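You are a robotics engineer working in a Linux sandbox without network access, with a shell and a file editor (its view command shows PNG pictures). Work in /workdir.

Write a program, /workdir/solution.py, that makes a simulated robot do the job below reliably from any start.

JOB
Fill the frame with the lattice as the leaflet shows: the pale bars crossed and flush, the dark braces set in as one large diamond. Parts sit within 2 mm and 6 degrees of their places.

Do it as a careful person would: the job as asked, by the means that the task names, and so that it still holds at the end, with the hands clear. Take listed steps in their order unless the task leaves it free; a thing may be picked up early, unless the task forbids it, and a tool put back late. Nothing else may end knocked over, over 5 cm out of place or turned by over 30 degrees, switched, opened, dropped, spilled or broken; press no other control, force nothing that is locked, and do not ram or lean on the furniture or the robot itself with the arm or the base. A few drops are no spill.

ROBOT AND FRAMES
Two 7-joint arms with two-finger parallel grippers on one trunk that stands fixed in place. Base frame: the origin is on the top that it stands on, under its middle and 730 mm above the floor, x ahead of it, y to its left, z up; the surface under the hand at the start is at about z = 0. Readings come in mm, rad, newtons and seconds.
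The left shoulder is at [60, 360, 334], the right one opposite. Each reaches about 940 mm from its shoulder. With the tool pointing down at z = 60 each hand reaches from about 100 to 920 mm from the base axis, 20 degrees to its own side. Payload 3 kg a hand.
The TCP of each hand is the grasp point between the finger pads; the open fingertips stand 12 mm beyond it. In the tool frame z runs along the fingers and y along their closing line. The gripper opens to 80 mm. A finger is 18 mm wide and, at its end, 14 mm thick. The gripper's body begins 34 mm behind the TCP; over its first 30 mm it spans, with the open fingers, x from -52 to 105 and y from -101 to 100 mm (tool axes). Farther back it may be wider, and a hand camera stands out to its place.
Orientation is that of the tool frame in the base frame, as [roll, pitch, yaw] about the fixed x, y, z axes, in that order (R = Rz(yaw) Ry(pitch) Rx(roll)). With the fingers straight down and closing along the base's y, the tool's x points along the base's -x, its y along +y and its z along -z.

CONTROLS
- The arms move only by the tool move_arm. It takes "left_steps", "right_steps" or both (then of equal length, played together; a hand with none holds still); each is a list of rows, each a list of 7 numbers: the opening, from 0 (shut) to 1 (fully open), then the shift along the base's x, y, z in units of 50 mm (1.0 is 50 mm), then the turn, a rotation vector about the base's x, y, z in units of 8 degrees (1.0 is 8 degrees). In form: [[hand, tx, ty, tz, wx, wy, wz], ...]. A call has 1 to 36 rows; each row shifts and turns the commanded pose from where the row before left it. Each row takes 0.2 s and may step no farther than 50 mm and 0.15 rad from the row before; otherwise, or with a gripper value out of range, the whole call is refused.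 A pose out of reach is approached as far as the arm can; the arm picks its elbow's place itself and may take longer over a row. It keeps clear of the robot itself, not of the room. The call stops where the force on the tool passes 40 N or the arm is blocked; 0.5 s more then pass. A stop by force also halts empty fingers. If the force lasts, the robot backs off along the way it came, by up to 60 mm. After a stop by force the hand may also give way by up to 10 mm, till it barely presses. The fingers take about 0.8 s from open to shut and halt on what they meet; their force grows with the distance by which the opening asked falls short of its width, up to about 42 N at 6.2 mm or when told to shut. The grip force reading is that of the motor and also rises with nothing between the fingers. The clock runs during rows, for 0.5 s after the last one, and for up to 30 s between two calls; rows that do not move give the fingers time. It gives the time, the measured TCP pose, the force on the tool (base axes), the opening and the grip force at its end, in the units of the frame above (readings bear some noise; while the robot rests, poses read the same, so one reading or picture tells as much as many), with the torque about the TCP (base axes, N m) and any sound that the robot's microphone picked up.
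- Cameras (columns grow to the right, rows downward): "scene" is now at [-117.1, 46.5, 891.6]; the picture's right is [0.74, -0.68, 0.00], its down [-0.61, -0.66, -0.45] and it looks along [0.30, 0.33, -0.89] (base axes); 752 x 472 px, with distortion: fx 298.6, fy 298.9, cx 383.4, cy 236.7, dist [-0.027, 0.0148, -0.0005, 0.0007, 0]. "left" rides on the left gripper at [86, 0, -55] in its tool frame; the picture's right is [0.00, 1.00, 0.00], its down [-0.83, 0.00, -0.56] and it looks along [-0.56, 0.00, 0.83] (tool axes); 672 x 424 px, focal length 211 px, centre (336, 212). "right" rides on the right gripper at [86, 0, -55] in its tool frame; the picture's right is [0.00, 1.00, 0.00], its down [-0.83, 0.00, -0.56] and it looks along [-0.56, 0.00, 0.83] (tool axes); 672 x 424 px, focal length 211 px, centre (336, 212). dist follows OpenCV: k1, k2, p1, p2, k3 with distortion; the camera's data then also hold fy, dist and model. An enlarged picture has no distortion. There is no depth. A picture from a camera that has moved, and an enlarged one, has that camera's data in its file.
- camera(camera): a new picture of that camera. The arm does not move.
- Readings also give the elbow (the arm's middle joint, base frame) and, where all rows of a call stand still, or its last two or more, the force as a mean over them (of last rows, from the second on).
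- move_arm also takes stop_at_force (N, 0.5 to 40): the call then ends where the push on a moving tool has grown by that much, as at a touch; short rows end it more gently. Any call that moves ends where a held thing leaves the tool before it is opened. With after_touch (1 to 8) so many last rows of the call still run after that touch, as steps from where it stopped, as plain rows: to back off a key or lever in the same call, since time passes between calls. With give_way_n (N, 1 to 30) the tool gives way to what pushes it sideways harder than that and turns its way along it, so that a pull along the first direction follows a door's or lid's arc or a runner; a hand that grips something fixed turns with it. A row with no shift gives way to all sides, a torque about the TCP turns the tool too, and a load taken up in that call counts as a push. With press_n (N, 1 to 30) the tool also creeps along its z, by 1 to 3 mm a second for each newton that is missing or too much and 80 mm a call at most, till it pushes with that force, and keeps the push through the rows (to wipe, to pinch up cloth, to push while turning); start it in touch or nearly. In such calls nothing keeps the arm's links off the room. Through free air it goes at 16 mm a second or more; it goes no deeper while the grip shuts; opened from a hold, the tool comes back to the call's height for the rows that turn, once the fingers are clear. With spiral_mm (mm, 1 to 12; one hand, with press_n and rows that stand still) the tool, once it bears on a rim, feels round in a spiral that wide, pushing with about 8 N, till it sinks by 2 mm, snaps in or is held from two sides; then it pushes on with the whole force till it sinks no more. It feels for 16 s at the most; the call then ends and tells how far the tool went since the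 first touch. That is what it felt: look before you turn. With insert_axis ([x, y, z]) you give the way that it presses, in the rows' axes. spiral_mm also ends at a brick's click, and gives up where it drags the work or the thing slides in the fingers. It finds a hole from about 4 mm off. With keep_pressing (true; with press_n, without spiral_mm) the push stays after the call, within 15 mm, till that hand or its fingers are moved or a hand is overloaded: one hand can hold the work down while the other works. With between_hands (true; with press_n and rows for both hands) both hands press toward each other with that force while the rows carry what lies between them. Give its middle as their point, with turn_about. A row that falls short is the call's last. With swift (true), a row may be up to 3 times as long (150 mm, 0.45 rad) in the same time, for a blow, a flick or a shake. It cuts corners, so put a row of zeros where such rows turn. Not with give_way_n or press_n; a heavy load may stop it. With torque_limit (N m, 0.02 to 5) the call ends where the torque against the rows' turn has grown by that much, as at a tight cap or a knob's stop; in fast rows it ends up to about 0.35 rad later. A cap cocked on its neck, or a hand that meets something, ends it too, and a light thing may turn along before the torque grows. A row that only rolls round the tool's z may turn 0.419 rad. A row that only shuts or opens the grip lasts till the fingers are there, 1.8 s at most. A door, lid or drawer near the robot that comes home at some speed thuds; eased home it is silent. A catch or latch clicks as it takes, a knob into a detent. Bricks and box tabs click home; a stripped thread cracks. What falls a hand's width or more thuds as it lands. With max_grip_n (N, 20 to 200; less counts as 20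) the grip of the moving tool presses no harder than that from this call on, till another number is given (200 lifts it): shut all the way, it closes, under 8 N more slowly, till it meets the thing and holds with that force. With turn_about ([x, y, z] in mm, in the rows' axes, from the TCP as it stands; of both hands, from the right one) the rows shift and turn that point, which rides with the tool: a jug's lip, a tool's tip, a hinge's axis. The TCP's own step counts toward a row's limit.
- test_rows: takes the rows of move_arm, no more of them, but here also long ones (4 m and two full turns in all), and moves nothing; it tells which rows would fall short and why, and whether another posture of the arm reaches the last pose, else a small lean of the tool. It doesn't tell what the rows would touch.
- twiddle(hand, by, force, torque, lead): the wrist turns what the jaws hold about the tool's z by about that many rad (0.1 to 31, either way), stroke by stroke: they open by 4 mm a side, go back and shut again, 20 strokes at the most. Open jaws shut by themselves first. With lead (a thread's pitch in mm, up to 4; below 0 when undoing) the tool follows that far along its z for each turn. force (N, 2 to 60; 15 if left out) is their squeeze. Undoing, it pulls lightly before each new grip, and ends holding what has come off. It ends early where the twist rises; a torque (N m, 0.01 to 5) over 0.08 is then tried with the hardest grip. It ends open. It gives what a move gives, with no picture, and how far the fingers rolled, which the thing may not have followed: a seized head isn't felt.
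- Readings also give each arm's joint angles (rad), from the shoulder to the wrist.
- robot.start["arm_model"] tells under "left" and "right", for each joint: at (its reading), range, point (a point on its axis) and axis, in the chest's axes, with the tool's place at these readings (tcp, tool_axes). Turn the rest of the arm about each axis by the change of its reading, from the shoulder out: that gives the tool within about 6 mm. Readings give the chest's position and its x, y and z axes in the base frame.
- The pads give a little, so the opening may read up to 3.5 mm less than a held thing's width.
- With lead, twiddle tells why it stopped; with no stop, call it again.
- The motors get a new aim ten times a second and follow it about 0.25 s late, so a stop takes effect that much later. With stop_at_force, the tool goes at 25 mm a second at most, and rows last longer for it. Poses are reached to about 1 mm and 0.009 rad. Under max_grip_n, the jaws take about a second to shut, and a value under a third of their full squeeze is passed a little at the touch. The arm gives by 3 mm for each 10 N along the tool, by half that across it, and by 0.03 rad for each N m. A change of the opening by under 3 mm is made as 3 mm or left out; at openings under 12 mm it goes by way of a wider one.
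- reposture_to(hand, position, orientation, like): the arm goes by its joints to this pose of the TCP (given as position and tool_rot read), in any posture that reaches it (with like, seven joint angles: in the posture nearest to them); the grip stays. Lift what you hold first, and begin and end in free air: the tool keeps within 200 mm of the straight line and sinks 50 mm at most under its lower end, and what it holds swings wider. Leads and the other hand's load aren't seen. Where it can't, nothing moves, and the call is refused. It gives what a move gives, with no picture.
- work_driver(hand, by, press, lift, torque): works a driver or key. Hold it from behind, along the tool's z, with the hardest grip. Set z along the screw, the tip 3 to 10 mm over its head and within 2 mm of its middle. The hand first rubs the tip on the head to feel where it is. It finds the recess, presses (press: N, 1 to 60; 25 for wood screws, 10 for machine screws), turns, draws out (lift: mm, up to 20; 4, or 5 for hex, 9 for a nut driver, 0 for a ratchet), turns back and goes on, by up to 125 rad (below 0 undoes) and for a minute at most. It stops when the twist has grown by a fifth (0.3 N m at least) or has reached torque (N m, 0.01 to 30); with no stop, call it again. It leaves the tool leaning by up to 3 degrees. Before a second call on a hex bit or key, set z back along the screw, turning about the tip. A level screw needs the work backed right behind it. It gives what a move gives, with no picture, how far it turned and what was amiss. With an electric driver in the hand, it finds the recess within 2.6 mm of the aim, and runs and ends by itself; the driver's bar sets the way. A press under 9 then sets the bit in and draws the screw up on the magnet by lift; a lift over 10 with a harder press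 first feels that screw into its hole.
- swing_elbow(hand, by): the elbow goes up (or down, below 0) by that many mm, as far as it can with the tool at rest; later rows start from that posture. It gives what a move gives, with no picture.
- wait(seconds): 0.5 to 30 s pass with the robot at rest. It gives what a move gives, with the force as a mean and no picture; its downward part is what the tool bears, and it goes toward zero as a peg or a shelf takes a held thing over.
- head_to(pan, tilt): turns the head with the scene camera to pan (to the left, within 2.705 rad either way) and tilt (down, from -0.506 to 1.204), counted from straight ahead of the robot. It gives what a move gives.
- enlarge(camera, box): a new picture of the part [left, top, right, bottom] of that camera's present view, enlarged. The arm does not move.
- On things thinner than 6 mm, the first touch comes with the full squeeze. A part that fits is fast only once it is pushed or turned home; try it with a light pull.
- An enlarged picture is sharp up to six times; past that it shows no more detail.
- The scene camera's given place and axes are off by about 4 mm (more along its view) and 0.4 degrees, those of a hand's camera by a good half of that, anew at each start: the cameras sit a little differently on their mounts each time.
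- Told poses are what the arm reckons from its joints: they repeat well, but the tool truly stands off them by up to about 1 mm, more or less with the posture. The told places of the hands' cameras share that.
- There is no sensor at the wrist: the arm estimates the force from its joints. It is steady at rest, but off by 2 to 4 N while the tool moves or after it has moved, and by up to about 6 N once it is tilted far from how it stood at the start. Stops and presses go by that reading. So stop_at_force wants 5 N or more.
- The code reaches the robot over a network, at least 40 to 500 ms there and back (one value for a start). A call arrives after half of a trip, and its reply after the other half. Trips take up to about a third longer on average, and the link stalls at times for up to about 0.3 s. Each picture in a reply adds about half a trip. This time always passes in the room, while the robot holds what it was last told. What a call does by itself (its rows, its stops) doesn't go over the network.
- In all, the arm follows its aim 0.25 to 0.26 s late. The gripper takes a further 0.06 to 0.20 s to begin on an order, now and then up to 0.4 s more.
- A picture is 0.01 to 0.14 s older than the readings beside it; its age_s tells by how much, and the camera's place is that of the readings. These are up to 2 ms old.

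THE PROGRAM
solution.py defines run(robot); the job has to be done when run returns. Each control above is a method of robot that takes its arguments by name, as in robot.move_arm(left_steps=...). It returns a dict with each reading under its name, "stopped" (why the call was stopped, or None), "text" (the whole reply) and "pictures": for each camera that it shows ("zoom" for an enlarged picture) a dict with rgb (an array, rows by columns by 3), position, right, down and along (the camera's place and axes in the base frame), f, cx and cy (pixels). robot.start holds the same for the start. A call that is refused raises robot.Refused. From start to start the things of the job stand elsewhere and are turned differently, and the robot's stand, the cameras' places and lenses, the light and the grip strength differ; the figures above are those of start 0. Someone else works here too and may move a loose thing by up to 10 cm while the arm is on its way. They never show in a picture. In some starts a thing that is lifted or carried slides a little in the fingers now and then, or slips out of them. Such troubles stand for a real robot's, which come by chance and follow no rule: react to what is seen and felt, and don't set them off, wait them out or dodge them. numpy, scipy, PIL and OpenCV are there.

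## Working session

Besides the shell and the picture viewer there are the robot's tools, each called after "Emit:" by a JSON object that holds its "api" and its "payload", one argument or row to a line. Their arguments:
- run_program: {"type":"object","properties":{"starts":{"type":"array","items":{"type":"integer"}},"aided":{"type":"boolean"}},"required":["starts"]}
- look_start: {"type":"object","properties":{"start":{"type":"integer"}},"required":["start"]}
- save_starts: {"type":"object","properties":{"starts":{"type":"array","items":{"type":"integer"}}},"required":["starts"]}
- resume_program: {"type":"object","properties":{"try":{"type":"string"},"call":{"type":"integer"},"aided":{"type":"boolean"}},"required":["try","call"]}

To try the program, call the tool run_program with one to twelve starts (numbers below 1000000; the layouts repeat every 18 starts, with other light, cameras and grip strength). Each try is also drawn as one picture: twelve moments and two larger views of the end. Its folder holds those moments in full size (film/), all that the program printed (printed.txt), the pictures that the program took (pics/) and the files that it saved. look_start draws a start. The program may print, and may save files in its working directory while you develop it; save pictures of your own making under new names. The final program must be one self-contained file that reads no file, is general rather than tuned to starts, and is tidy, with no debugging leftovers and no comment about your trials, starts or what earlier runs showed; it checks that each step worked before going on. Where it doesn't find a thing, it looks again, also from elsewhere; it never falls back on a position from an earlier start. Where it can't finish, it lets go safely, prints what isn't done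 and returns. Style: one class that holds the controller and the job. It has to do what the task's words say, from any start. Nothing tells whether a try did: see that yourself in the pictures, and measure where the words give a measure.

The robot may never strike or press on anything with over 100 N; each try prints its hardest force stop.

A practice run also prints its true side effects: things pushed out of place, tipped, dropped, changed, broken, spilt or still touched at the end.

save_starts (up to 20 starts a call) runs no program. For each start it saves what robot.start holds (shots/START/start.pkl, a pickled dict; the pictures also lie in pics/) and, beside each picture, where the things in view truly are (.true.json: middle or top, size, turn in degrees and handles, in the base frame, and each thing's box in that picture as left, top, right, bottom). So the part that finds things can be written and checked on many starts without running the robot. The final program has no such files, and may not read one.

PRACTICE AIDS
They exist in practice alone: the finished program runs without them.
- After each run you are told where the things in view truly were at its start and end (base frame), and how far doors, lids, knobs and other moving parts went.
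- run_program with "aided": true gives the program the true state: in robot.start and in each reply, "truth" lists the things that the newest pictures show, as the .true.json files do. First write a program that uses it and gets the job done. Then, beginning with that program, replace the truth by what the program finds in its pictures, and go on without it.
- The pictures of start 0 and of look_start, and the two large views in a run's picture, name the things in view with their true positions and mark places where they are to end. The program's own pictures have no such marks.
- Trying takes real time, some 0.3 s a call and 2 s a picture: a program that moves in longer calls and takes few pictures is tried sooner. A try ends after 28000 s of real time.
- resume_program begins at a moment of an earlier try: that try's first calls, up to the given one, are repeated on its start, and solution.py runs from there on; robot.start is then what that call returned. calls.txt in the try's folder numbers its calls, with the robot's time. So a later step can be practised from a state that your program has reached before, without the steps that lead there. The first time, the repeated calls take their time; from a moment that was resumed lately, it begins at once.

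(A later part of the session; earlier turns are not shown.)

```bash
cd /workdir; cat src/50_map.py src/55_survey.py src/80_job.py src/99_tail.py
```

```text
    # ------------------------------------------------------- what is in the way

    @staticmethod
    def heights(raster, points):
        cell = np.clip(np.rint(points[..., :2] - MAP_CORNER).astype(int), 0, np.array(MAP_SIZE) - 1)
        return raster[cell[..., 1], cell[..., 0]]

    @staticmethod
    def stamp(raster, points, top):
        """Raise a height map to top over the outline of these points."""
        hull = cv2.convexHull(np.int32(np.rint(points[:, :2] - MAP_CORNER)))
        x, y, width, height = cv2.boundingRect(hull)
        patch = raster[max(y, 0):y + height, max(x, 0):x + width]
        mask = cv2.fillConvexPoly(np.zeros(patch.shape, np.uint8), hull - [max(x, 0), max(y, 0)], 1)
        np.maximum(patch, mask * top, out=patch, casting="unsafe")

    def draw_ground(self):
        """Draw the height map of everything but the loose parts, at a pixel a millimetre."""
        y, x = np.mgrid[:MAP_SIZE[1], :MAP_SIZE[0]].astype(np.float32) + MAP_CORNER[::-1, None, None]
        into = inverse(self.frame)
        ahead, aside = (into[k, 0] * x + into[k, 1] * y + into[k, 3] for k in (0, 1))
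        foot = self.leaflet_foot[np.clip(aside + 700, 0, len(self.leaflet_foot) - 1).astype(int)]
        ground = np.where(ahead >= foot, np.minimum((ahead - foot) * LEAFLET_SLOPE + 3, LEAFLET_Z), 0)
        ground[np.abs(aside) > BENCH_HALF] = LEAFLET_Z
        ground[ahead > WALL] = WALL_Z
        for arm in self.arms.values():
            ground[np.hypot(x - arm.base[0], y - arm.base[1]) < FOOT] = FOOT_Z
        self.foreign = np.uint8(ground > 0)
        for x0, x1, y0, y1, top in [BOARD, *FITTINGS, (-OUTER, OUTER, -OUTER, OUTER, TOP_Z)]:
            ground[(ahead >= x0) & (ahead <= x1) & (aside >= y0) & (aside <= y1)] = top
        ground[np.maximum(np.abs(ahead), np.abs(aside)) < INNER] = FLOOR_Z
        self.ground = np.float32(ground)
        for place in self.places:
            if place.done:
                self.stamp(self.ground, carry(self.frame @ place.pose, self.corners(place.kind)), TOP_Z)
        self.draw_parts()

    def draw_parts(self):
        """Add the loose parts, with a tight margin for the fingers and a wide one for the rest of the hand."""
        self.solid = self.ground.copy()
        for part in self.parts:
            ends = np.linspace(-0.5, 0.5, 9 if abs(part.pose[2, 0]) > 0.03 else 2) * LENGTH[part.kind]
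            for piece in itertools.pairwise(ends):
                corners = self.corners(part.kind)
                corners = carry(part.pose, np.c_[np.clip(corners[:, 0], *piece), corners[:, 1:]])
                self.stamp(self.solid, corners, corners[:, 2].max())
        self.tight, self.wide = (cv2.dilate(self.solid, np.ones((size, size), np.uint8)) for size in (3, 9))
        self.stamp(self.wide, carry(self.frame, grid((-OUTER, OUTER), (-OUTER, OUTER), [0])), TOP_Z)
        for arm in self.arms.values():
            cv2.circle(self.wide, np.int32(arm.base - MAP_CORNER).tolist(), FOOT_ROOM, FOOT_Z, cv2.FILLED)

    def take_off_map(self, part):
        self.parts = [other for other in self.parts if other is not part]
        self.draw_parts()

    @staticmethod
    def hand_shape():
        """Points on the shut fingers, and on the hand's body with its camera and the wrist."""
        finger = np.concatenate([grid(np.linspace(-PAD_HALF, PAD_HALF, 5), np.linspace(0.01, thick, 4), [z])
                                 for z, thick in ((TIP, 14), (4, 16.5), (-8, 20.5), (-22, 25))])
        body = [grid(xs, np.linspace(-101, 101, 18), [z])
                for xs, z in (((-15, -5, 5, 15), -34), ((-27, 27), -60), ((-31, 31), -100))]
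        body += [grid([x], (-14, 0, 14), [z]) for x, z in ((97, -49), (109, -70), (86, -56), (74, -63), (50, -70))]
        body += [grid((-52, -41, -30), np.linspace(-35, 35, 7), (-45, -83))]
        body += [carry(turn(z=angle), grid([55], [0], (-110, -160, -210, -260))) for angle in range(0, 360, 30)]
        return np.r_[finger, finger * [1, -1, 1]], np.concatenate(body)

    def fingers(self, gaps):
        return self.finger_points + np.sign(self.finger_points) * [0, 0.5, 0] * np.reshape(gaps, (-1, 1, 1))

    def sunk(self, raster, poses, points):
        """For each pose, how deep the deepest of its points lies in a height map."""
        points = carry(poses, points)
        return (self.heights(raster, points) - points[..., 2]).max(axis=-1)

    def footprint(self, kind, flat, margin=0.0):
        """Points over a part's underside, in axes that have z up however it lies."""
        half, side, below = LENGTH[kind] / 2, (TALL if flat else THICK) / 2, (THICK if flat else TALL) / 2
        return grid(*(np.linspace(-size, size, int(size / 2) + 2) for size in (half + margin / 2, side + margin)), [-below])

    def lift_needed(self, hand, poses):
        """How far these poses have to rise to clear all things, even if a held part has sagged in the fingers."""
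        points, held = np.r_[self.fingers(self.gap[hand])[0], self.body_points], self.held[hand]
        if held:
            under = self.footprint(held.kind, held.flat)
            under[:, 2] -= SAG * np.abs(under[:, 0] - inverse(held.seat)[0, 3])
            points = np.r_[points, carry(held.seat, under)]
        return np.maximum(self.sunk(self.wide, poses, points) + 15, 0)

    # -------------------------------------------------------------- looking round

    def look_from(self, place, turns, box=None):
        """A picture with a hand's camera at or near this place, by the arm and the turn of the tool that suit best."""
        ways = list(itertools.product(turns, (0, 45, 90)))
        poses = np.array([shift(*place) @ shift(out) @ spin @ DOWN @ shift(*-CAMERA[:3, 3]) for spin, out in ways])
        options = [(strain + 0.3 * self.parked[hand] + 0.03 * k + ways[k][1] / 30, hand, poses[k])
                   for hand in HANDS for k, strain in enumerate(self.reach(hand, poses, self.gap[hand], 0.0)[1] / 2)]
        for cost, hand, pose in sorted(options, key=lambda option: option[0])[:4]:
            if cost < np.inf and self.travel(hand, pose):
                return self.photo(hand, box)
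        return None

    def find_frame(self):
        """Look for the frame from high above, from one place after another."""
        for place in ((300, 100, 500), (330, 300, 450), (330, -150, 450), (360, 500, 450), (330, -400, 450)):
            view = self.look_from(place, [turn(y=15), turn(z=-45) @ turn(y=15), turn(z=45) @ turn(y=15)])
            frame = view and self.spot_frame(view)
            if frame is not None:
                self.frame, self.overview, self.parts = frame, view, []
                return self.draw_ground()
        raise Surprise("the frame is nowhere to be seen")

    def calibrate(self, hand):
        """Look at the frame with the wrist turned four ways, to learn the camera's seat and colours."""
        bearing, radius = self.to_polar(hand, (self.frame @ DOWN)[None])[0, :2]
        for height in (200, 230):
            poses = [self.from_polar(hand, bearing, np.clip(radius, 350, 720), height, twist) for twist in (-120, -40, 40, 120)]
            views = [self.photo(hand, [126, 0, 546, 265]) for pose in poses if self.travel(hand, pose)]
            if len(views) > 2 and self.fit_mount(views):
                self.learn_tint(views[1])
                return
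        raise Surprise(f"the {hand} camera does not make out the frame")

    def survey(self):
        """Look along the whole board, and closely where a part was in doubt, and find the loose parts.

        Each survey looks from other places than the last. The plainest parts are found first, as others may lie on them.
        """
        stagger, height = (1, -1)[self.surveys % 2], 260 + 25 * (self.surveys % 3)
        self.surveys += 1
        turns = [turn(z=yaw) @ turn(y=19) for yaw in (-90, 90)]
        spots = carry(self.frame, np.array([(27 - 30 * stagger * (-1) ** k, 120 * k - 420, height) for k in range(8)]))
        shots = [(spot, turns) for spot in spots]
        shots += [((min(x, 450) - 25, y + aside, 200), turns + [turn(y=19)]) for x, y in self.doubts[-2:] for aside in (-50, 50)]
        shots.sort(key=lambda shot: shot[0][1], reverse=self.parked["right"])
        views = [view for view in (self.look_from(*shot, WIDE) for shot in shots) if view]
        self.check_frame([view for view in views if length(view.told[:2, 3] - self.frame[:2, 3]) < 120])
        self.find_leaflets(views + [self.overview])
        self.parts, self.doubts = [], []
        self.draw_ground()
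        for least, kind in itertools.product((0.7, 0.45), LENGTH):
            self.parts += self.find_parts(views, kind, least)
            self.draw_parts()

    def misfits(self, view, frame, places):
        """For each of these filled places, how much floor shows in it or is hidden beside it; nan if out of view."""
        green = self.colours(view)[0] < -0.05
        bodies = [self.region(view, frame @ place.pose, self.corners(place.kind)) for place in places]
        floor, opening = (self.region(view, frame, grid((-INNER, INNER), (-INNER, INNER), [z])) for z in (FLOOR_Z, TOP_Z))
        bare = ndimage.binary_erosion(floor & opening & ~np.any(bodies, axis=0), iterations=2)
        for body in bodies:
            core, beside = ndimage.binary_erosion(body), ndimage.binary_dilation(body, iterations=9) & bare
            in_view = core.any() and beside.any() and body[1:-1, 1:-1].sum() == body.sum()
            yield green[core].mean() + (~green)[beside].mean() if in_view else math.nan

    def check_frame(self, views):
        """Keep up with the frame, should it have slid, and put it back, should it have ridden up.

        A part that is in is doubted where it looks wrong in all views.
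        """
        seen = []
        for view in views:
            guess = self.spot_frame(view)
            if guess is None or length(guess[:2, 3] - self.frame[:2, 3]) < 16:
                guess = self.frame
            frame = self.fit_frame(view, guess, (5, 5, 3, 1, 1, 2), (24, 12, 6, 3))
            seen += [(view, frame)] * (frame is not None)
        if not seen:
            self.overview = None
            raise Surprise("the frame is not where it was")
        off = np.median([unscrew(inverse(self.frame) @ frame) for _, frame in seen], axis=0)
        self.note("frame", off)
        if off[2] > RAISED and self.reseats < 8:
            self.reseats += 1
            self.reseat(self.frame @ screw(off))
            raise Surprise("the frame had ridden up on its cleats")
        if length(off * [1, 1, 0, 0, 0, 2]) > 2:
            self.frame = levelled(self.frame @ screw(off))
        filled = [place for place in self.places if place.done]
        for place, *misfits in zip(filled, *(self.misfits(view, frame, filled) for view, frame in seen)):
            self.note("check", place.kind, np.fmin.reduce(misfits) > 0.12, misfits)
            place.doubted = np.fmin.reduce(misfits) > 0.3

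    def inspect(self):
        """Look at the finished lattice from two sides."""
        turns = [turn(z=yaw) @ turn(y=19) for yaw in (-90, 90)]
        views = [self.look_from(spot, turns, WIDE) for spot in carry(self.frame, grid([0], (-30, 30), [240]))]
        self.check_frame([view for view in views if view])

    # ------------------------------------------------------------------- the job

    def tasks(self, missing):
        """What to try next, as parts with the places of one step: first what lies in the way, then what is due.

        Flat bars are kept for when too few stand the right way up, and the others for when there is none else.
        """
        for part in [part for part in self.parts if self.in_the_way(part)]:
            places = [place for place in missing if self.suits(part, place)] or missing
            yield [part], [place for place in places if place.step == places[0].step]
        due = [place for place in missing if place.step == missing[0].step]
        alike = [part for part in self.parts if part.kind == due[0].kind]
        suited = [part for part in alike if self.suits(part, due[0])]
        standing = [part for part in suited if not self.lies_flat(part.pose)]
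        if len(standing) >= len(due):
            yield standing, due
        yield suited or alike * (len(alike) == sum(place.kind == due[0].kind for place in missing)), due

    def advance(self, missing):
        """Bring one part into its place, or a step nearer to that."""
        if self.press_fallen(missing):
            return
        for parts, places in self.tasks(missing):
            plan = self.plan(parts, places)
            self.note("plan", plan and (plan.hand, plan.part.kind, unscrew(plan.part.pose), plan.row, plan.cost))
            if plan and self.pick(plan):
                hand = self.hand_over(plan.hand, places[0]) if self.held[plan.hand].flat else plan.hand
                if places[0] is not missing[0] or not self.insert(hand, places):
                    self.set_down(hand, places)
            if plan or self.drag(parts, places):
                return
        raise Surprise(f"no {missing[0].kind} is within reach")

    def free_hands(self):
        """Put down whatever is held, on a free spot or else right where it is, and lift the hands off the work."""
        for hand in HANDS:
            held = self.held[hand]
            if held:
                try:
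                    self.lift(hand)
                    self.set_down(hand, [place for place in self.places if self.suits(held, place)])
                except Surprise:
                    if self.held[hand]:
                        self.lower(hand, shift(z=-self.aim[hand][2, 3]) @ self.aim[hand], 6)
                        self.let_go(hand, held.width + 12)
            if not self.parked[hand] and self.aim[hand][2, 3] < 200:
                if self.state[hand + "_finger_gap"] > max(2, self.gap[hand] + 2):
                    self.set_gap(hand, min(self.state[hand + "_finger_gap"] + 10, FULL_GAP))
                self.lift(hand)

    def look_round(self):
        """Find the frame, unless it is known, and then the parts."""
        self.free_hands()
        uncalibrated = [hand for hand in HANDS if hand not in self.tint]
        if self.overview is None or uncalibrated:
            for hand in HANDS:
                self.park(hand)
            self.find_frame()
            for hand in uncalibrated:
                self.calibrate(hand)
        self.survey()

    def work(self):
        """Do the leaflet's steps in their order, and look round anew after each surprise."""
        idle, fewest, informed, inspected = 0, len(self.places), False, False
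        while idle < PATIENCE:
            missing = [place for place in self.places if not place.done]
            doubted = [place for place in self.places if place.doubted]
            idle, fewest = (0, len(missing)) if len(missing) < fewest else (idle + 1, fewest)
            try:
                if not informed:
                    self.look_round()
                    informed = True
                elif doubted and not any(self.in_the_way(part) for part in self.parts):
                    self.press(doubted[0], FLUSH + 0.6)
                elif missing:
                    self.advance(missing)
                elif inspected:
                    return
                else:
                    self.inspect()
                    inspected = True
            except Exception as trouble:
                print(f"Looking again: {trouble}.")
                informed = inspected = False

    def run(self):
        try:
            self.work()
        finally:
            with contextlib.suppress(Surprise, self.robot.Refused):
                self.free_hands()
                for hand in HANDS:
                    self.park(hand)
        missing = [place.kind for place in self.places if not place.done]
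        print(f"Not done: {missing.count('bar')} bars and {missing.count('brace')} braces are not in." if missing else "Done.")

def run(robot):
    LatticeJob(robot).run()
```

```bash
cd /workdir; cat src/70_skills.py
```

```text
    # ------------------------------------------------------------------ handling

    def lower(self, hand, pose, force, step=4.0):
        """Go down to a pose gently; gives by how much a touch ended it early."""
        self.move(hand, [pose], step=step, stop_at_force=force)
        return self.tool(hand)[2, 3] - pose[2, 3] if self.state["stopped"] else 0.0

    def lift(self, hand, height=HOVER):
        top = shift(z=height) @ self.aim[hand]
        for _ in range(2):
            if self.move(hand, [shift(z=min(6, top[2, 3] - self.aim[hand][2, 3])) @ self.aim[hand], top], step=12.0):
                return

    def ease_into(self, hand, pose):
        """Come to a pose from a little way off, since the arm leaves out very small moves."""
        return self.move(hand, [shift(z=4) @ pose @ turn(1, 1, 1), pose], step=12.0)

    def look_at(self, hand, part):
        """Refine a part's pose from just above it; False where it is not there, or not lying as was thought."""
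        spread = (5, 0.05, 5, 0.05, 4, 0.05) if self.lies_flat(part.pose) else (5, 5, 0.05, 0.05, 0.05, 4)
        slides = np.arange(-24, 25, 8) if part.kind == "bar" else [0]
        view = self.photo(hand, WIDE)
        pose, share = max((self.fit_lengthwise(part.kind, part.pose, slides, [view], spread, reaches)
                           for reaches in ((6, 3, 1.5, 1), (2, 1))), key=lambda fit: fit[1])
        off = unscrew(inverse(part.pose) @ pose)
        self.note("look", part.kind, off, share)
        if share < 0.4 or length(off[:3] * [0.2 if part.kind == "bar" else 1, 1, 1]) > 6:
            return False
        part.pose = pose
        self.draw_parts()
        return True

    def pick(self, plan):
        """Take the planned part and lift it; False where the plan has to be made anew."""
        hand, part, row = plan.hand, plan.part, [plan.row]
        flat = self.lies_flat(part.pose)
        table = self.grips[part.kind, flat]
        self.gap[hand] = table.gap[plan.row]
        (pose,), *_ = self.grasps(hand, part, row)
        if not self.travel(hand, shift(z=HOVER) @ pose, then=[pose]):
            return False
        part.tries += 1
        if not self.look_at(hand, part):
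            self.doubts.append(part.pose[:2, 3])
            raise Surprise(f"a {part.kind} is not where it was")
        (pose,), (cost,), _ = self.grasps(hand, part, row)
        if cost == np.inf:
            part.tries -= 0.7
            return False
        self.missed.append(pose)  # till the part is up
        self.ease_into(hand, shift(z=22) @ pose)
        if self.lower(hand, pose, 8) > 2.5:
            raise Surprise(f"the fingers met something above a {part.kind}")
        self.set_gap(hand, 0.0, 20 if table.width[plan.row] > TALL else 200)
        nominal = inverse(table.grip[plan.row])
        seat = self.seat(part.pose)
        slid = unscrew(inverse(self.tool(hand)) @ seat @ table.approach[plan.row])
        self.held[hand] = SimpleNamespace(kind=part.kind, flat=flat, width=table.width[plan.row], pose=inverse(seat) @ part.pose,
                                          seat=screw(slid * [1, 0, 1, 0, 1, 0]) @ nominal, square=table.skew[plan.row] == 0)
        self.take_off_map(part)
        self.check_hold(hand)
        self.lift(hand)
        self.missed.pop()
        return True

    def let_go(self, hand, gap):
        self.held[hand] = None
        self.set_gap(hand, gap)

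    def set_down(self, hand, places):
        """Stand or lay the held part on a free spot, where it can be taken with a better grip.

        A bar that is the wrong way up for these places is tipped over onto its face.
        """
        held = self.held[hand]
        for _ in range(4):
            pose = self.resting_place(hand, places)
            if pose is not None and self.travel(hand, shift(z=HOVER) @ pose, then=[pose]):
                break
        else:
            raise Surprise(f"there is no way to set down a {held.kind}")
        if not self.suits(held, places[0]):
            self.move(hand, [shift(z=12) @ pose @ held.seat @ turn(x=22) @ inverse(held.seat)], step=12.0, stop_at_force=10)
            self.let_go(hand, 44.0)
            raise Surprise("a bar had to be laid down")
        self.move(hand, [shift(z=12) @ pose], step=12.0, stop_at_force=10)
        early = self.lower(hand, shift(z=-4) @ pose, 6) - 4
        self.let_go(hand, held.width + 12)
        self.lift(hand)
        if early > 6:
            raise Surprise(f"a {held.kind} was set down on something")
        line = levelled(pose @ held.seat)
        seat = line @ shift(z=self.heights(self.ground, line[:3, 3]) + (THICK if held.flat else TALL) / 2)
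        self.parts.append(SimpleNamespace(kind=held.kind, pose=seat @ held.pose, tries=0))
        self.draw_parts()

    def hand_over(self, giver, place):
        """Pass a flat part to the other hand, which takes it by its faces; gives the hand that then holds it."""
        held, taker = self.held[giver], HANDS[giver == "left"]
        (spot,) = self.taking_spots(held.kind, inverse(held.seat)[None])
        if np.isnan(spot):
            return giver
        for _ in range(4):
            meeting = self.meeting(giver, place, spot)
            if meeting is None:
                break
            give, take, roll = meeting
            self.gap[taker] = 24.0
            if not self.travel(giver, give) or not self.travel(taker, take @ shift(z=-90), then=[take], alone=False):
                continue
            if not self.move(taker, [take @ shift(z=-25), take], step=10.0, stop_at_force=8):
                self.move(taker, [take @ shift(z=-90)])
                break
            self.set_gap(taker, 0.0)
            if not 2 < self.state[taker + "_finger_gap"] < THICK + 2:
                self.set_gap(taker, 24.0)
                self.move(taker, [take @ shift(z=-90)])
                break
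            seat = inverse(take) @ give @ held.seat @ turn(x=roll)
            self.held[taker] = SimpleNamespace(kind=held.kind, flat=False, width=THICK, seat=seat,
                                               pose=turn(x=-roll) @ held.pose, square=False)
            self.let_go(giver, 30.0)
            self.move(giver, [give @ shift(z=-20), give @ shift(z=-90)], step=15.0)
            return taker
        self.unpassed.append((giver, inverse(held.seat)))
        return giver

    def rub(self, hand, start, moves, force=7):
        """Set the shut fingertips on a thing and draw it along under a light push; False where the arm can't."""
        self.gap[hand] = 0.0
        if not self.travel(hand, shift(z=HOVER) @ start, then=[start, moves[-1] @ start]):
            return False
        self.lower(hand, shift(z=6) @ start, 8)
        self.lower(hand, shift(z=-8) @ start, 5, step=1.0)
        touch = self.aim[hand]
        way = [move @ touch for move in moves]
        step = 3.0 if length(way[-1][:3, 3] - touch[:3, 3]) > 25 else 1.2
        self.move(hand, [touch] * 5 + way, step, press_n=force, insert_axis=[0, 0, -1])
        self.aim[hand], self.readings[hand] = self.tool(hand), 0
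        self.note("rub", touch[2, 3] - start[2, 3], self.tool(hand)[:3, 3] - way[-1][:3, 3], self.state[hand + "_force"])
        self.lift(hand)
        return True

    def rub_highest(self, spots, moves):
        """Rub on the highest of these spots that is handy."""
        options = []
        for hand, spot in itertools.product(HANDS, spots):
            starts, cost = self.touches(shift(*spot))
            cost += self.reach(hand, starts, 0.0, 1.0)[1] + self.reach(hand, moves[-1] @ starts, 0.0, 1.0)[1]
            options.append((cost.min() - 2 * spot[2] + 3 * self.parked[hand], hand, starts[cost.argmin()]))
        for cost, hand, start in sorted(options, key=lambda option: option[0])[:6]:
            if cost < np.inf and self.rub(hand, start, moves):
                return

    def shove(self, hand, start, move):
        """Set the shut fingertips down behind a part and push it along; False where the arm can't."""
        self.gap[hand] = 0.0
        if not self.travel(hand, shift(z=HOVER) @ start, then=[start, move @ start]):
            return False
        self.ease_into(hand, shift(z=22) @ start)
        for _ in range(3 if self.lower(hand, start, 8) < 2.5 else 0):
            if self.move(hand, [move @ start], step=2.0, stop_at_force=9):
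                break
        self.note("shove", start[:3, 3], move[:3, 3], self.tool(hand)[:3, 3] - (move @ start)[:3, 3])
        self.lift(hand)
        return True

    def drag(self, parts, places):
        """Slide one of these parts, which no grip can take, out into the open; False where there is no way."""
        for part in parts:
            self.take_off_map(part)
            ways = list(itertools.islice(self.slides(part, places), 4))
            self.parts.append(part)
            self.draw_parts()
            for hand, start, move, pushing in ways:
                if self.shove(hand, start, move) if pushing else self.rub(hand, start, [move], 11):
                    self.slid.append((part.pose[:3, 3], move[:3, 3], pushing))
                    self.doubts.append((move @ part.pose)[:2, 3])
                    self.survey()
                    return True
        return False

    def reseat(self, frame):
        """Draw the frame, which has ridden up on its cleats, back by its high side, and on downhill against the others."""
        back = shift(*6 * frame[:2, 2] / length(frame[:2, 2])) @ self.frame @ inverse(levelled(frame))
        self.rub_highest(carry(frame, RIM + [0, 0, TOP_Z]), [back])

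    def coax(self, place, proud, sweep):
        """Rub the higher half of a bar that has caught towards its low end and from side to side, till it drops in."""
        seat, side = levelled(self.frame @ place.pose), math.copysign(1, proud[1] - proud[0])
        along = side * np.array([0.37, 0.12]) * LENGTH["bar"]
        spots = np.c_[along, [0, 0], TOP_Z + np.mean(proud) + along * (proud[1] - proud[0]) / (0.74 * LENGTH["bar"])]
        moves = [seat @ shift(x * side, y) @ inverse(seat) for x, y in ((-6, 0), (-8, sweep), (-11, -sweep), (-13, 0))]
        self.rub_highest(carry(seat, spots), moves)

    def measure(self, hand, target):
        """From above its place: the frame's pose, and the held part's seat in the hand, out of one picture.

        The part is held back a little, so that its end shows against the floor.
        """
        held = self.held[hand]
        for back in (18, 45, -5) if held.kind == "bar" else (6, 14, -2):
            self.ease_into(hand, target @ shift(-np.sign(held.seat[0, 0]) * back, 0, TALL + 5) @ inverse(held.seat))
            view = self.photo(hand, AHEAD)
            frame = self.fit_frame(view, self.frame, (3, 3, 0.5, 0.1, 0.1, 1), (30, 15, 8, 4))
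            pose, share = self.fit_lengthwise(held.kind, view.tool @ held.seat, (0, -5, 5, -10, 10, -16, 16, -22, 22), [view],
                                              (3, 0.5, 0.2, 0.3, 0.1, 0.4), (3.5, 1.5, 0.8, 0.5), fingers=view.tool)
            end = grid(np.sign(held.seat[0, 0]) * (LENGTH[held.kind] / 2 + np.array([-2.5, 2.5])), [0], (-7, 7))
            within, beyond = np.fmin(*self.sample(view, self.likeness(view, "held"), carry(pose, end)).reshape(2, 2).T)
            self.note("measure", frame is not None and unscrew(inverse(self.frame) @ frame), unscrew(inverse(view.tool @ held.seat) @ pose), within - beyond, share)
            if frame is not None and share > 0.35 and within - beyond > 0.1:
                held.seat = inverse(view.tool) @ pose
                return frame
        raise Surprise(f"the {held.kind} in the hand, or the frame, is not to be made out")

    def beside(self, hand, target):
        """The tool pose that rests the held part on top of the frame beside its place, on the side with more room."""
        held = self.held[hand]
        sides = [target @ shift(0, side * (12 if held.kind == "bar" else 7), TALL) for side in (-1, 1)]
        return max(sides, key=lambda side: min(length(side[:2, 3] - arm.base) for arm in self.arms.values())) @ inverse(held.seat)

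    def level(self, hand, target):
        """Rest the held part on top of the frame, so that it comes to sit level in the fingers.

        Should it slide deeper into them, the next one is rested less firmly.
        """
        held, beside = self.held[hand], self.beside(hand, target)
        self.move(hand, [shift(z=max(14, self.aim[hand][2, 3] - beside[2, 3])) @ beside, shift(z=14) @ beside], step=12.0)
        self.lower(hand, shift(z=-16) @ beside, self.firmness, step=self.firmness / 5.4)
        rest = self.tool(hand) @ held.seat
        deeper = TOP_Z + TALL / 2 - rest[2, 3]
        self.note("level", -deeper, self.state[hand + "_force"], self.firmness)
        if deeper > 3:
            self.firmness = max(0.6 * self.firmness, 6.0)
        if not -7 < deeper < (7 if held.kind == "bar" else 4.5):
            raise Surprise(f"a {held.kind} has slid in the fingers, or the top of the frame is not there")
        held.seat = inverse(self.tool(hand)) @ levelled(rest) @ shift(z=TOP_Z + TALL / 2)

    def enter(self, hand, target, upper):
        """Lower the held part into its place, as deep as leaves the fingers room to open; False where it catches.

        One end goes in first, and is then slid up to the wall before it, so that the other end clears its own.
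        An upper bar that has entered at all stays in, since it may be wedged and would take the frame along.
        """
        held = self.held[hand]
        rise = self.reach(hand, (target @ inverse(held.seat))[None], 15.0, 10.0)[2][0]
        proud = rise + min(rise, 0.8)
        dip = math.degrees(6.2 / LENGTH[held.kind])
        steps = [(-1.3, TALL + 6, dip), (-1.3, TALL - 0.5, dip), (1.2, TALL - 0.5, dip), (1.2, TALL - 3.5, 0),
                 (0.2, max(TALL - 6, proud), 0), (0.2, proud, 0)]
        ways = [np.array([target @ shift(end * along, 0, up - TALL / 2) @ turn(y=end * angle) @ shift(z=TALL / 2)
                          @ inverse(held.seat) for along, up, angle in steps])
                for end in np.sign(held.seat[0, 0]) * np.array([1, -1, 0])]
        poses = next((way for way in ways if self.reach(hand, way[1:2], held.width, 0.0)[1][0] < np.inf), ways[-1])
        self.ease_into(hand, poses[0])
        self.move(hand, poses[1:], step=2.0, stop_at_force=14)
        early = self.tool(hand)[2, 3] - poses[-1][2, 3]
        self.note("insert", early, unscrew(inverse(poses[-1]) @ self.tool(hand)), self.state[hand + "_force"], proud)
        return early < TALL - 2 if upper else early < 1.6 and self.state[hand + "_force"][2] < 6.5

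    def insert(self, hand, places):
        """Set the held part into one of these places and press it flush; False where this grip does not allow that."""
        held = self.held[hand]
        (cost,), ((place, target),) = self.insertions(hand, places, inverse(held.seat)[None])
        if cost == np.inf or held.flat or not held.square or not self.suits(held, place):
            return False
        beside = self.beside(hand, target)
        (end,), *_ = self.reach(hand, (target @ inverse(held.seat))[None], 15.0, 10.0)
        if not self.travel(hand, shift(z=HOVER - TALL) @ beside, then=[beside, end]):
            return False
        place.tries += 1
        inside = inverse(self.frame) @ target
        for _ in range(3):
            self.level(hand, target)
            target = self.measure(hand, target) @ inside
            if self.enter(hand, target, upper=place.step == 3):
                self.let_go(hand, 15.0)
                self.lift(hand, 30)
                self.press(place, FLUSH)
                return True
            self.lift(hand, 30)
        raise Surprise(f"a {held.kind} does not go into its place")

    def push(self, spots, force):
        """Push with shut fingertips on the first handy one of these spots of the lattice, and then on the rim nearby.

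        Gives how much higher than the rim the spot feels, and the rim than it should.
        """
        options = []
        for hand, (rank, spot) in itertools.product(HANDS, enumerate(spots)):
            touches, cost = self.touches(self.frame @ shift(*spot[:2], TOP_Z))
            cost += self.reach(hand, touches, 0.0, 1.0)[1] + 6 * rank + 10 * self.parked[hand]
            cost += np.abs(self.to_polar(hand, touches) - self.to_polar(hand, self.aim[hand][None]))[:, 3] / 60
            ways = (RIM - spot)[:, :2] @ self.frame[:2, :2].T
            for row in np.argsort(cost)[:12]:
                seconds = np.array([shift(*way) @ touches[row] for way in ways])
                total = cost[row] + self.reach(hand, seconds, 0.0, 1.0)[1] + length(ways, axis=1) / 30
                options.append((total.min(), hand, [touches[row], seconds[total.argmin()]]))
        for cost, hand, pair in sorted(options, key=lambda option: option[0])[:30]:
            self.gap[hand] = 0.0
            if cost < np.inf and self.travel(hand, shift(z=24) @ pair[0], then=[shift(z=-6) @ pose for pose in pair]):
                heights = []
                for touch in pair:
                    self.move(hand, [shift(z=24) @ touch, shift(z=20) @ touch], step=12.0)
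                    if not self.lower(hand, shift(z=2) @ touch, force, step=1.5):
                        self.lower(hand, shift(z=-11) @ touch, force, step=0.5)
                    heights.append(self.tool(hand)[2, 3])
                    self.lift(hand, 24)
                self.note("press", heights[0] - heights[1], heights[1] - pair[1][2, 3], hand, cost, pair[0][:2, 3], pair[1][:2, 3])
                return heights[0] - heights[1], heights[1] - pair[1][2, 3]
        raise Surprise("no finger can get at the lattice")

    def press(self, place, tolerance):
        """Push a part home and feel whether it is flush: a bar on both halves, a brace on its middle.

        What has gone in but sticks is coaxed and pushed harder.
        """
        place.done = place.doubted = False
        shares = np.array([0.37, 0.12, -0.12]) * LENGTH[place.kind]
        halves = [carry(levelled(place.pose), grid(side * shares, [0], [0])) for side in (-1, 1)]
        checks = halves if place.kind == "bar" else [[place.pose[:3, 3]]]
        proud, rim = zip(*(self.push(spots, 10) for spots in checks))
        for sweep in (4, 6, 8) if place.kind == "bar" else [0]:
            if max(proud) > tolerance and min(proud) < TALL - 4:
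                if place.kind == "bar":
                    self.coax(place, proud, sweep)
                for spots in halves if place.kind == "brace" else ():
                    self.push(spots, 20)
                proud, rim = zip(*(self.push(spots, 20) for spots in checks))
        if np.abs(proud).max() > tolerance:
            raise Surprise(f"a {place.kind} is not flush")
        place.done = True
        self.draw_ground()
        if max(rim) > RAISED:
            raise Surprise("the frame feels too high")

    def press_fallen(self, places):
        """Press home a loose part that already stands in one of these places; False where there is none."""
        for part, place in itertools.product(self.parts, places):
            off = inverse(self.frame @ place.pose) @ part.pose
            entered = abs(off[2, 3]) + abs(off[2, 0]) * LENGTH[part.kind] / 2 < (9 if part.kind == "bar" else 13)
            in_place = entered and length(off[:2, 3]) < 3 and abs(off[0, 0]) > 0.99 and abs(off[2, 2]) > 0.97
            if in_place and self.suits(part, place) and place.pressed < 2:
                place.pressed += 1
                self.take_off_map(part)
                self.press(place, FLUSH + 0.6)
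                return True
        return False
```

```bash
cd /workdir; cat src/60_plan.py
```

```text
    # ------------------------------------------------------------------ planning

    @staticmethod
    def seat(pose):
        """A part's pose turned about its length so that z is up, however it lies."""
        return max((pose @ turn(x=angle) for angle in (0, 90, 180, 270)), key=lambda turned: turned[2, 2])

    @staticmethod
    def grip_table(kind, flat):
        """All the ways to take a part from above, as tool poses in its seat's axes.

        With a skewed approach, the shutting fingers turn the part into the grip. A brace can also be taken by its ends,
        but a flat one only by fingers that hardly lean, since its points lie just above the ground.
        """
        width, height = (TALL, THICK) if flat else (THICK, TALL)
        depth = THICK - 0.7 if flat else 12.0 if kind == "bar" else 7.0
        spots = (0, 23, 46, 69, 84) if kind == "bar" else (0, 13, 19)
        rows = []
        for pitch, flip, play in itertools.product((0, -10, 10, -18, 18, -25, 25, -35, 35, -45, 45), (0, 180), (13.0, 7.0)):
            lean = math.radians(pitch)
            tips = shift(z=height / 2 - depth + PAD_HALF * abs(math.sin(lean))) @ turn(z=flip) @ turn(y=pitch) @ DOWN
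            tool, cost = tips @ shift(z=-TIP), (pitch / 25) ** 2 + (1.0 if play < 10 else 0.0)
            for spot, skew in itertools.product({*spots, *(-spot for spot in spots)}, (0, -25, 25, -45, 45)):
                twist = math.radians(abs(skew))
                gap = width / math.cos(twist) + 2 * (PAD_HALF + depth * abs(math.tan(lean))) * math.tan(twist) + play
                grip = shift(spot) @ tool
                off_centre = abs(spot) / LENGTH[kind]
                rows.append((shift(spot) @ turn(z=skew) @ tool, grip, gap, width, abs(skew),
                             cost + 16 * off_centre ** 2 + abs(skew) / 8))
            for aside in (0.0, -4.0, 4.0) if kind == "brace" else ():
                lowest = PAD_HALF * np.clip(pitch / (10 if flat else 30), -1, 1) * math.cos(lean) * (-1 if flip else 1)
                grip = turn(z=90) @ shift(aside * (1 if flat or pitch == 0 else 0.5) - lowest) @ tool
                if not flat or abs(pitch) <= 10 and aside * lowest <= 0:
                    rows.append((grip, grip, LENGTH[kind] + play, LENGTH[kind], 0.0,
                                 cost + 2 + abs(aside) / 3 + flat * abs(pitch) / 2))
        names = ("approach", "grip", "gap", "width", "skew", "cost")
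        table = SimpleNamespace(**{name: np.array(column) for name, column in zip(names, zip(*rows))})
        table.slack = 1.2 if flat else depth - 4.0
        return table

    def reach(self, hand, tools, gaps, slack):
        """Tool poses raised till the fingers clear all things, and their costs.

        The cost is infinite where that takes more than slack, where the body is in the way, or out of reach.
        """
        rise = np.maximum(self.sunk(self.tight, tools, self.fingers(gaps)) + 0.6, 0)
        tools = tools.copy()
        tools[:, 2, 3] += rise
        good = (rise <= slack) & (self.sunk(self.wide, tools, self.body_points) < -2)
        for other, pose in self.refused:
            if other == hand:
                good &= apart(tools, pose) > 30
        cost = np.full(len(tools), np.inf)
        if good.any():
            radius = length(tools[good, :2, 3] - self.arms[hand].base, axis=1)
            hardest = tools[good]
            hardest[radius < EASY_RADIUS, 2, 3] += HOVER
            cost[good] = 2 * self.posture(hand, hardest)[1] + (radius / 600) ** 3
        return tools, cost, rise

    def insertions(self, hand, places, grips):
        """For each grip, the cheapest way to one of these places: its cost, the place, and the part's seat there."""
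        kind = places[0].kind
        tips = carry(grips, np.array([[0, 0, TIP]]))[:, 0]
        upright = (np.abs(grips[:, 1, 1]) > 0.99) & (grips[:, 2, 2] < -0.87)
        near_end = LENGTH[kind] / 2 - tips[:, 0] * np.sign(grips[:, 0, 0])
        fit = upright & (np.abs(tips[:, 0]) < (75 if kind == "bar" else 8)) & (near_end < 85)
        ways = [(place, self.frame @ self.seat(place.pose) @ turn(z=yaw)) for place in places for yaw in (0, 180)]
        costs = np.full((len(ways), len(grips)), np.inf)
        for k, (place, seat) in enumerate(ways if fit.any() else []):
            under = carry(seat, self.footprint(kind, False))
            if (self.heights(self.solid, under) <= self.heights(self.ground, under)).all():
                costs[k, fit] = self.reach(hand, seat @ grips[fit], 15.0, 1.0 if kind == "bar" else 10.0)[1] + place.tries
        return costs.min(axis=0), [ways[k] for k in costs.argmin(axis=0)]

    @staticmethod
    def taking_spots(kind, grips):
        """For grips on a flat part, where along it the other hand can take it over; nan where it can't."""
        away = -np.sign(grips[:, 0, 2])
        spots = carry(grips, np.array([[0, 0, TIP]]))[:, 0, 0] - away * (27 if kind == "brace" else 45)
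        leaning = (np.abs(np.abs(grips[:, 0, 2]) - 0.42) < 0.08) & (np.abs(grips[:, 1, 1]) > 0.99)
        return np.where(leaning & (np.abs(spots) < LENGTH[kind] / 2 - 11), spots, math.nan)

    def onward(self, hand, places, flat):
        """For each grip of the table, the cost of what is still to do once a part is held so."""
        table = self.grips[places[0].kind, flat]
        if flat:
            failures = sum(apart(table.grip, grip) < 60 for giver, grip in self.unpassed if giver == hand)
            return (np.isnan(self.taking_spots(places[0].kind, table.grip)) + failures / 3 + 1) * RELAY + HAND_OVER
        cost = np.full(len(table.cost), RELAY)
        square = table.skew == 0
        cost[square] = np.minimum(self.insertions(hand, places, table.grip[square])[0], RELAY)
        return cost

    @staticmethod
    def suits(part, place):
        """Whether a part, loose or held, can go to a place as it is or once it is stood up."""
        return part.kind == place.kind and (part.kind == "brace" or part.pose[2, 2] * place.pose[2, 2] > -0.7)

    def grasps(self, hand, part, rows=slice(None)):
        """Tool poses that take a part where it is with these rows of the grip table, their costs, and their rise.

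        A grasp that has failed twice is not tried again.
        """
        flat = self.lies_flat(part.pose)
        table, seat = self.grips[part.kind, flat], self.seat(part.pose)
        tools, cost, rise = self.reach(hand, seat @ table.approach[rows], table.gap[rows], table.slack)
        turned = tools @ inverse(table.grip[rows])
        swept = self.sunk(self.ground, turned, self.footprint(part.kind, flat)) + rise
        shut = self.sunk(self.ground, tools, self.fingers(table.width[rows] + 2))
        cost[(shut > 0) | (table.skew[rows] > 0) & (swept > 1.5)] = np.inf
        misses = sum(apart(tools, pose) < 10 for pose in self.missed)
        return tools, cost + table.cost[rows] + rise / 2 + np.where(misses < 2, 4 * misses, np.inf), rise

    def in_the_way(self, part):
        """Whether a part lies in or on the frame, or on top of another part."""
        line = carry(part.pose, grid(np.linspace(-0.5, 0.5, 60) * LENGTH[part.kind], [0], [0]))
        if np.abs(carry(inverse(self.frame), line)[:, :2]).max(axis=1).min() < INNER + 8:
            return True
        for other in self.parts:
            local = carry(inverse(self.seat(other.pose)), line)
            reach = np.array([LENGTH[other.kind], TALL if self.lies_flat(other.pose) else THICK]) / 2
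            if ((np.abs(local[:, :2]) < reach).all(axis=1) & (local[:, 2] > 3)).any():
                return True
        return False

    def plan(self, parts, places):
        """The cheapest grasp of one of these parts, with a view to these places; None if there is none."""
        plans = []
        for hand, flat in itertools.product(HANDS, {self.lies_flat(part.pose) for part in parts}):
            onward = self.onward(hand, places, flat)
            for part in parts:
                if self.lies_flat(part.pose) == flat:
                    _, cost, rise = self.grasps(hand, part)
                    cost += np.where(rise > 3, np.maximum(onward, RELAY), onward)
                    row = int(np.argmin(cost))
                    plans.append(SimpleNamespace(cost=cost[row] + 10 * part.tries, hand=hand, part=part, row=row))
        return min((plan for plan in plans if plan.cost < np.inf), key=lambda plan: plan.cost, default=None)

    def free_seats(self, kind, flat):
        """Seats on bare, level board or table, with room round them for the fingers."""
        spots = carry(self.frame, grid(np.arange(-200, 150, 25), np.arange(-500, 501, 25), [0]))
        spots = spots[np.abs(carry(inverse(self.frame), spots)[:, :2]).max(axis=1) > OUTER]
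        spots[:, 2] = self.heights(self.ground, spots)
        spots = spots[(spots[:, 2] <= BOARD_Z) & (self.heights(self.wide, spots) == spots[:, 2])]
        seats = np.tile([turn(z=yaw) for yaw in range(0, 360, 30)], (len(spots), 1, 1))
        seats[:, :3, 3] = np.repeat(spots, 12, axis=0) + [0, 0, (THICK if flat else TALL) / 2]
        under = carry(seats, self.footprint(kind, flat, 8.0))
        level = (self.heights(self.wide, under) < under[..., 2] + 0.1) & (self.heights(self.ground, under) > under[..., 2] - 0.1)
        return seats[level.all(axis=1)]

    def prospects(self, seats, places, flat, count):
        """For each seat, the cost of taking a part from there to one of the places, by the best so many grips."""
        table, best = self.grips[places[0].kind, flat], np.full(len(seats), 1000.0)
        for hand in HANDS:
            ahead = self.onward(hand, places, flat) + table.cost
            ahead[(table.skew > 0) | (table.gap < table.width + 10)] = np.inf
            for row in np.argsort(ahead)[:count]:
                best = np.minimum(best, self.reach(hand, seats @ table.approach[row], table.gap[row], 1.2)[1] + ahead[row])
        return best

    def resting_place(self, hand, places):
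        """The tool pose that sets the held part down where it is best taken on from; None if there is none."""
        held = self.held[hand]
        seats = self.free_seats(held.kind, held.flat)
        tools, cost, rise = self.reach(hand, seats @ inverse(held.seat), held.width + 12, 10.0)
        cost += length(seats[:, :2, 3] - self.aim[hand][:2, 3], axis=1) / 200 + 10 * rise
        good = np.flatnonzero(cost < np.inf)
        if len(good) == 0:
            return None
        good = good[::1 + len(good) // 500]
        return tools[good[np.argmin(cost[good] + self.prospects(seats[good], places, held.flat, 4))]]

    def meeting(self, giver, place, spot):
        """Tool poses that pass on the flat part in hand at this spot along it, so that it ends standing as place needs."""
        held, taker = self.held[giver], HANDS[giver == "left"]
        grip = inverse(held.seat)
        away = -np.sign(grip[0, 2])
        rolls = [roll for roll in (90, -90) if held.kind == "brace" or (turn(x=-roll) @ held.pose)[2, 2] * place.pose[2, 2] > 0]
        options = []
        for roll, yaw, tilt, x, y in itertools.product(rolls, range(0, 360, 20), (35, 45, 55), (300, 360, 420), (-150, -75, 0, 75, 150)):
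            seat = shift(x, y, 110) @ turn(z=yaw) @ turn(x=-math.copysign(tilt, roll))
            taken = turn(x=roll) @ shift(spot, 0, 0.5) @ turn(z=90 + 90 * away) @ turn(y=25) @ DOWN @ shift(z=-TIP)
            options.append((seat @ grip, seat @ taken, roll))
        gives, takes, rolls = (np.array(column) for column in zip(*options))
        facing = (takes - gives)[:, 1, 2] * np.sign(self.arms[giver].base[1])
        over_frame = np.abs(carry(inverse(self.frame), gives[:, :3, 3])[:, :2]).max(axis=1) < OUTER + 40
        cost = self.reach(giver, gives, 30.0, 0.0)[1] + self.reach(taker, takes, 24.0, 0.0)[1] - 2 * facing + 3 * over_frame
        best = np.argmin(np.where(facing > 0.5, cost, np.inf))
        return (gives[best], takes[best], rolls[best]) if cost[best] < np.inf and facing[best] > 0.5 else None

    @staticmethod
    def touches(pose, spots=((0, 0, 0),), yaws=range(0, 360, 15), inset=0.0):
        """Tool poses that set the shut fingertips on these spots of a pose, turned and leaning in all ways, and their costs.

        The first spots are the best. A leaning fingertip has its lowest edge on the spot, or by inset beyond it.
        """
        ways = grid(yaws, (0, -10, 10, -18, 18, -30, 30, -42, 42))
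        tools = np.array([turn(z=yaw) @ shift(inset * np.sign(pitch)) @ turn(y=pitch) @ DOWN
                          @ shift(PAD_HALF * np.sign(pitch), 0, -TIP) for yaw, pitch in ways])
        return (np.concatenate([pose @ shift(*spot) @ tools for spot in spots]),
                np.concatenate([(ways[:, 1] / 18) ** 2 + rank / 5 for rank in range(len(spots))]))

    def behind(self, seat, foot, way):
        """Tool poses with the shut fingertips just off the ground behind a part, square to its way, and their costs."""
        line = shift(*seat[:3, 3]) @ turn(z=heading(way))
        under = carry(inverse(line) @ seat, foot)
        spot = line @ shift(under[np.abs(under[:, 1]) < 16, 0].min() - 19, 0, under[:, 2].min() + 1.3)
        poses, cost = self.touches(spot, grid([0], (0, -4, 4), [0]), range(0, 360, 90), 4.0)
        return poses, np.where(poses[:, :3, 2] @ line[:3, 0] < 0.2, cost, np.inf)

    def slides(self, part, places):
        """Ways to slide a part to where a grip can take it, best first: hand, first pose, shift, and whether it pushes.

        A push from behind is surer than a rub on top, and both better than what has left the part where it was.
        Where no single slide is enough, the part goes towards the middle of the bench. It must be off the map.
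        """
        kind, flat, seat = part.kind, self.lies_flat(part.pose), self.seat(part.pose)
        ways = np.array([far * (self.frame @ turn(z=angle))[:3, 0]
                         for far, angle in grid((12, 25, 45, 75, 115, 165, 225), np.arange(0, 360, 11.25))])
        paths = np.array([[shift(*way * share) @ seat for share in np.linspace(0.1, 1, 10)] for way in ways])
        slim = self.footprint(kind, flat, -2.0)
        free = self.sunk(self.tight, paths, slim).max(axis=1) < max(self.sunk(self.tight, seat, slim), 0) + 1.5
        if not free.any():
            return
        ways = ways[free]
        ends = paths[free][:, [7, 9]] @ np.array([shift(y=off) @ turn(z=off * 90 / LENGTH[kind]) for off in (-2.5, 2.5)])
        costs = np.minimum(self.prospects(np.concatenate(ends), places, flat, 130), 150).reshape(-1, 2).mean(axis=1)
        costs += length(ways, axis=1) / 20 + (costs == 150) * length(ends[:, 1, :2, 3] - [300, 0], axis=1) / 5
        spots = grid(np.array([0, -0.2, 0.2, -0.38, 0.38]) * LENGTH[kind], (0, -4, 4), [(THICK if flat else TALL) / 2])
        on_top = self.touches(seat, spots)
        in_vain = [(way, pushing) for where, way, pushing in self.slid if length(where - seat[:3, 3]) < 8]
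        options = [(cost + 30 * (not pushing) + 40 * sum(how == pushing and abs(wrap(heading(old) - heading(way))) < 30
                                                         for old, how in in_vain), way, pushing)
                   for cost, way in zip(costs, ways) for pushing in (True, False)]
        for _, way, pushing in sorted(options, key=lambda option: option[0])[:120]:
            starts, cost = self.behind(seat, self.footprint(kind, flat), way) if pushing else on_top
            way = way * (1 + (5 if pushing else 10) / length(way))
            for share in np.linspace(0, 1, 8 if pushing else 2):
                cost = cost + np.array([self.reach(hand, shift(*way * share) @ starts, 0.0, 0.7)[1] for hand in HANDS]) / 4
            arm, row = np.unravel_index(np.argmin(cost), cost.shape)
            if cost[arm, row] < np.inf:
                yield HANDS[arm], starts[row], shift(*way), pushing
```

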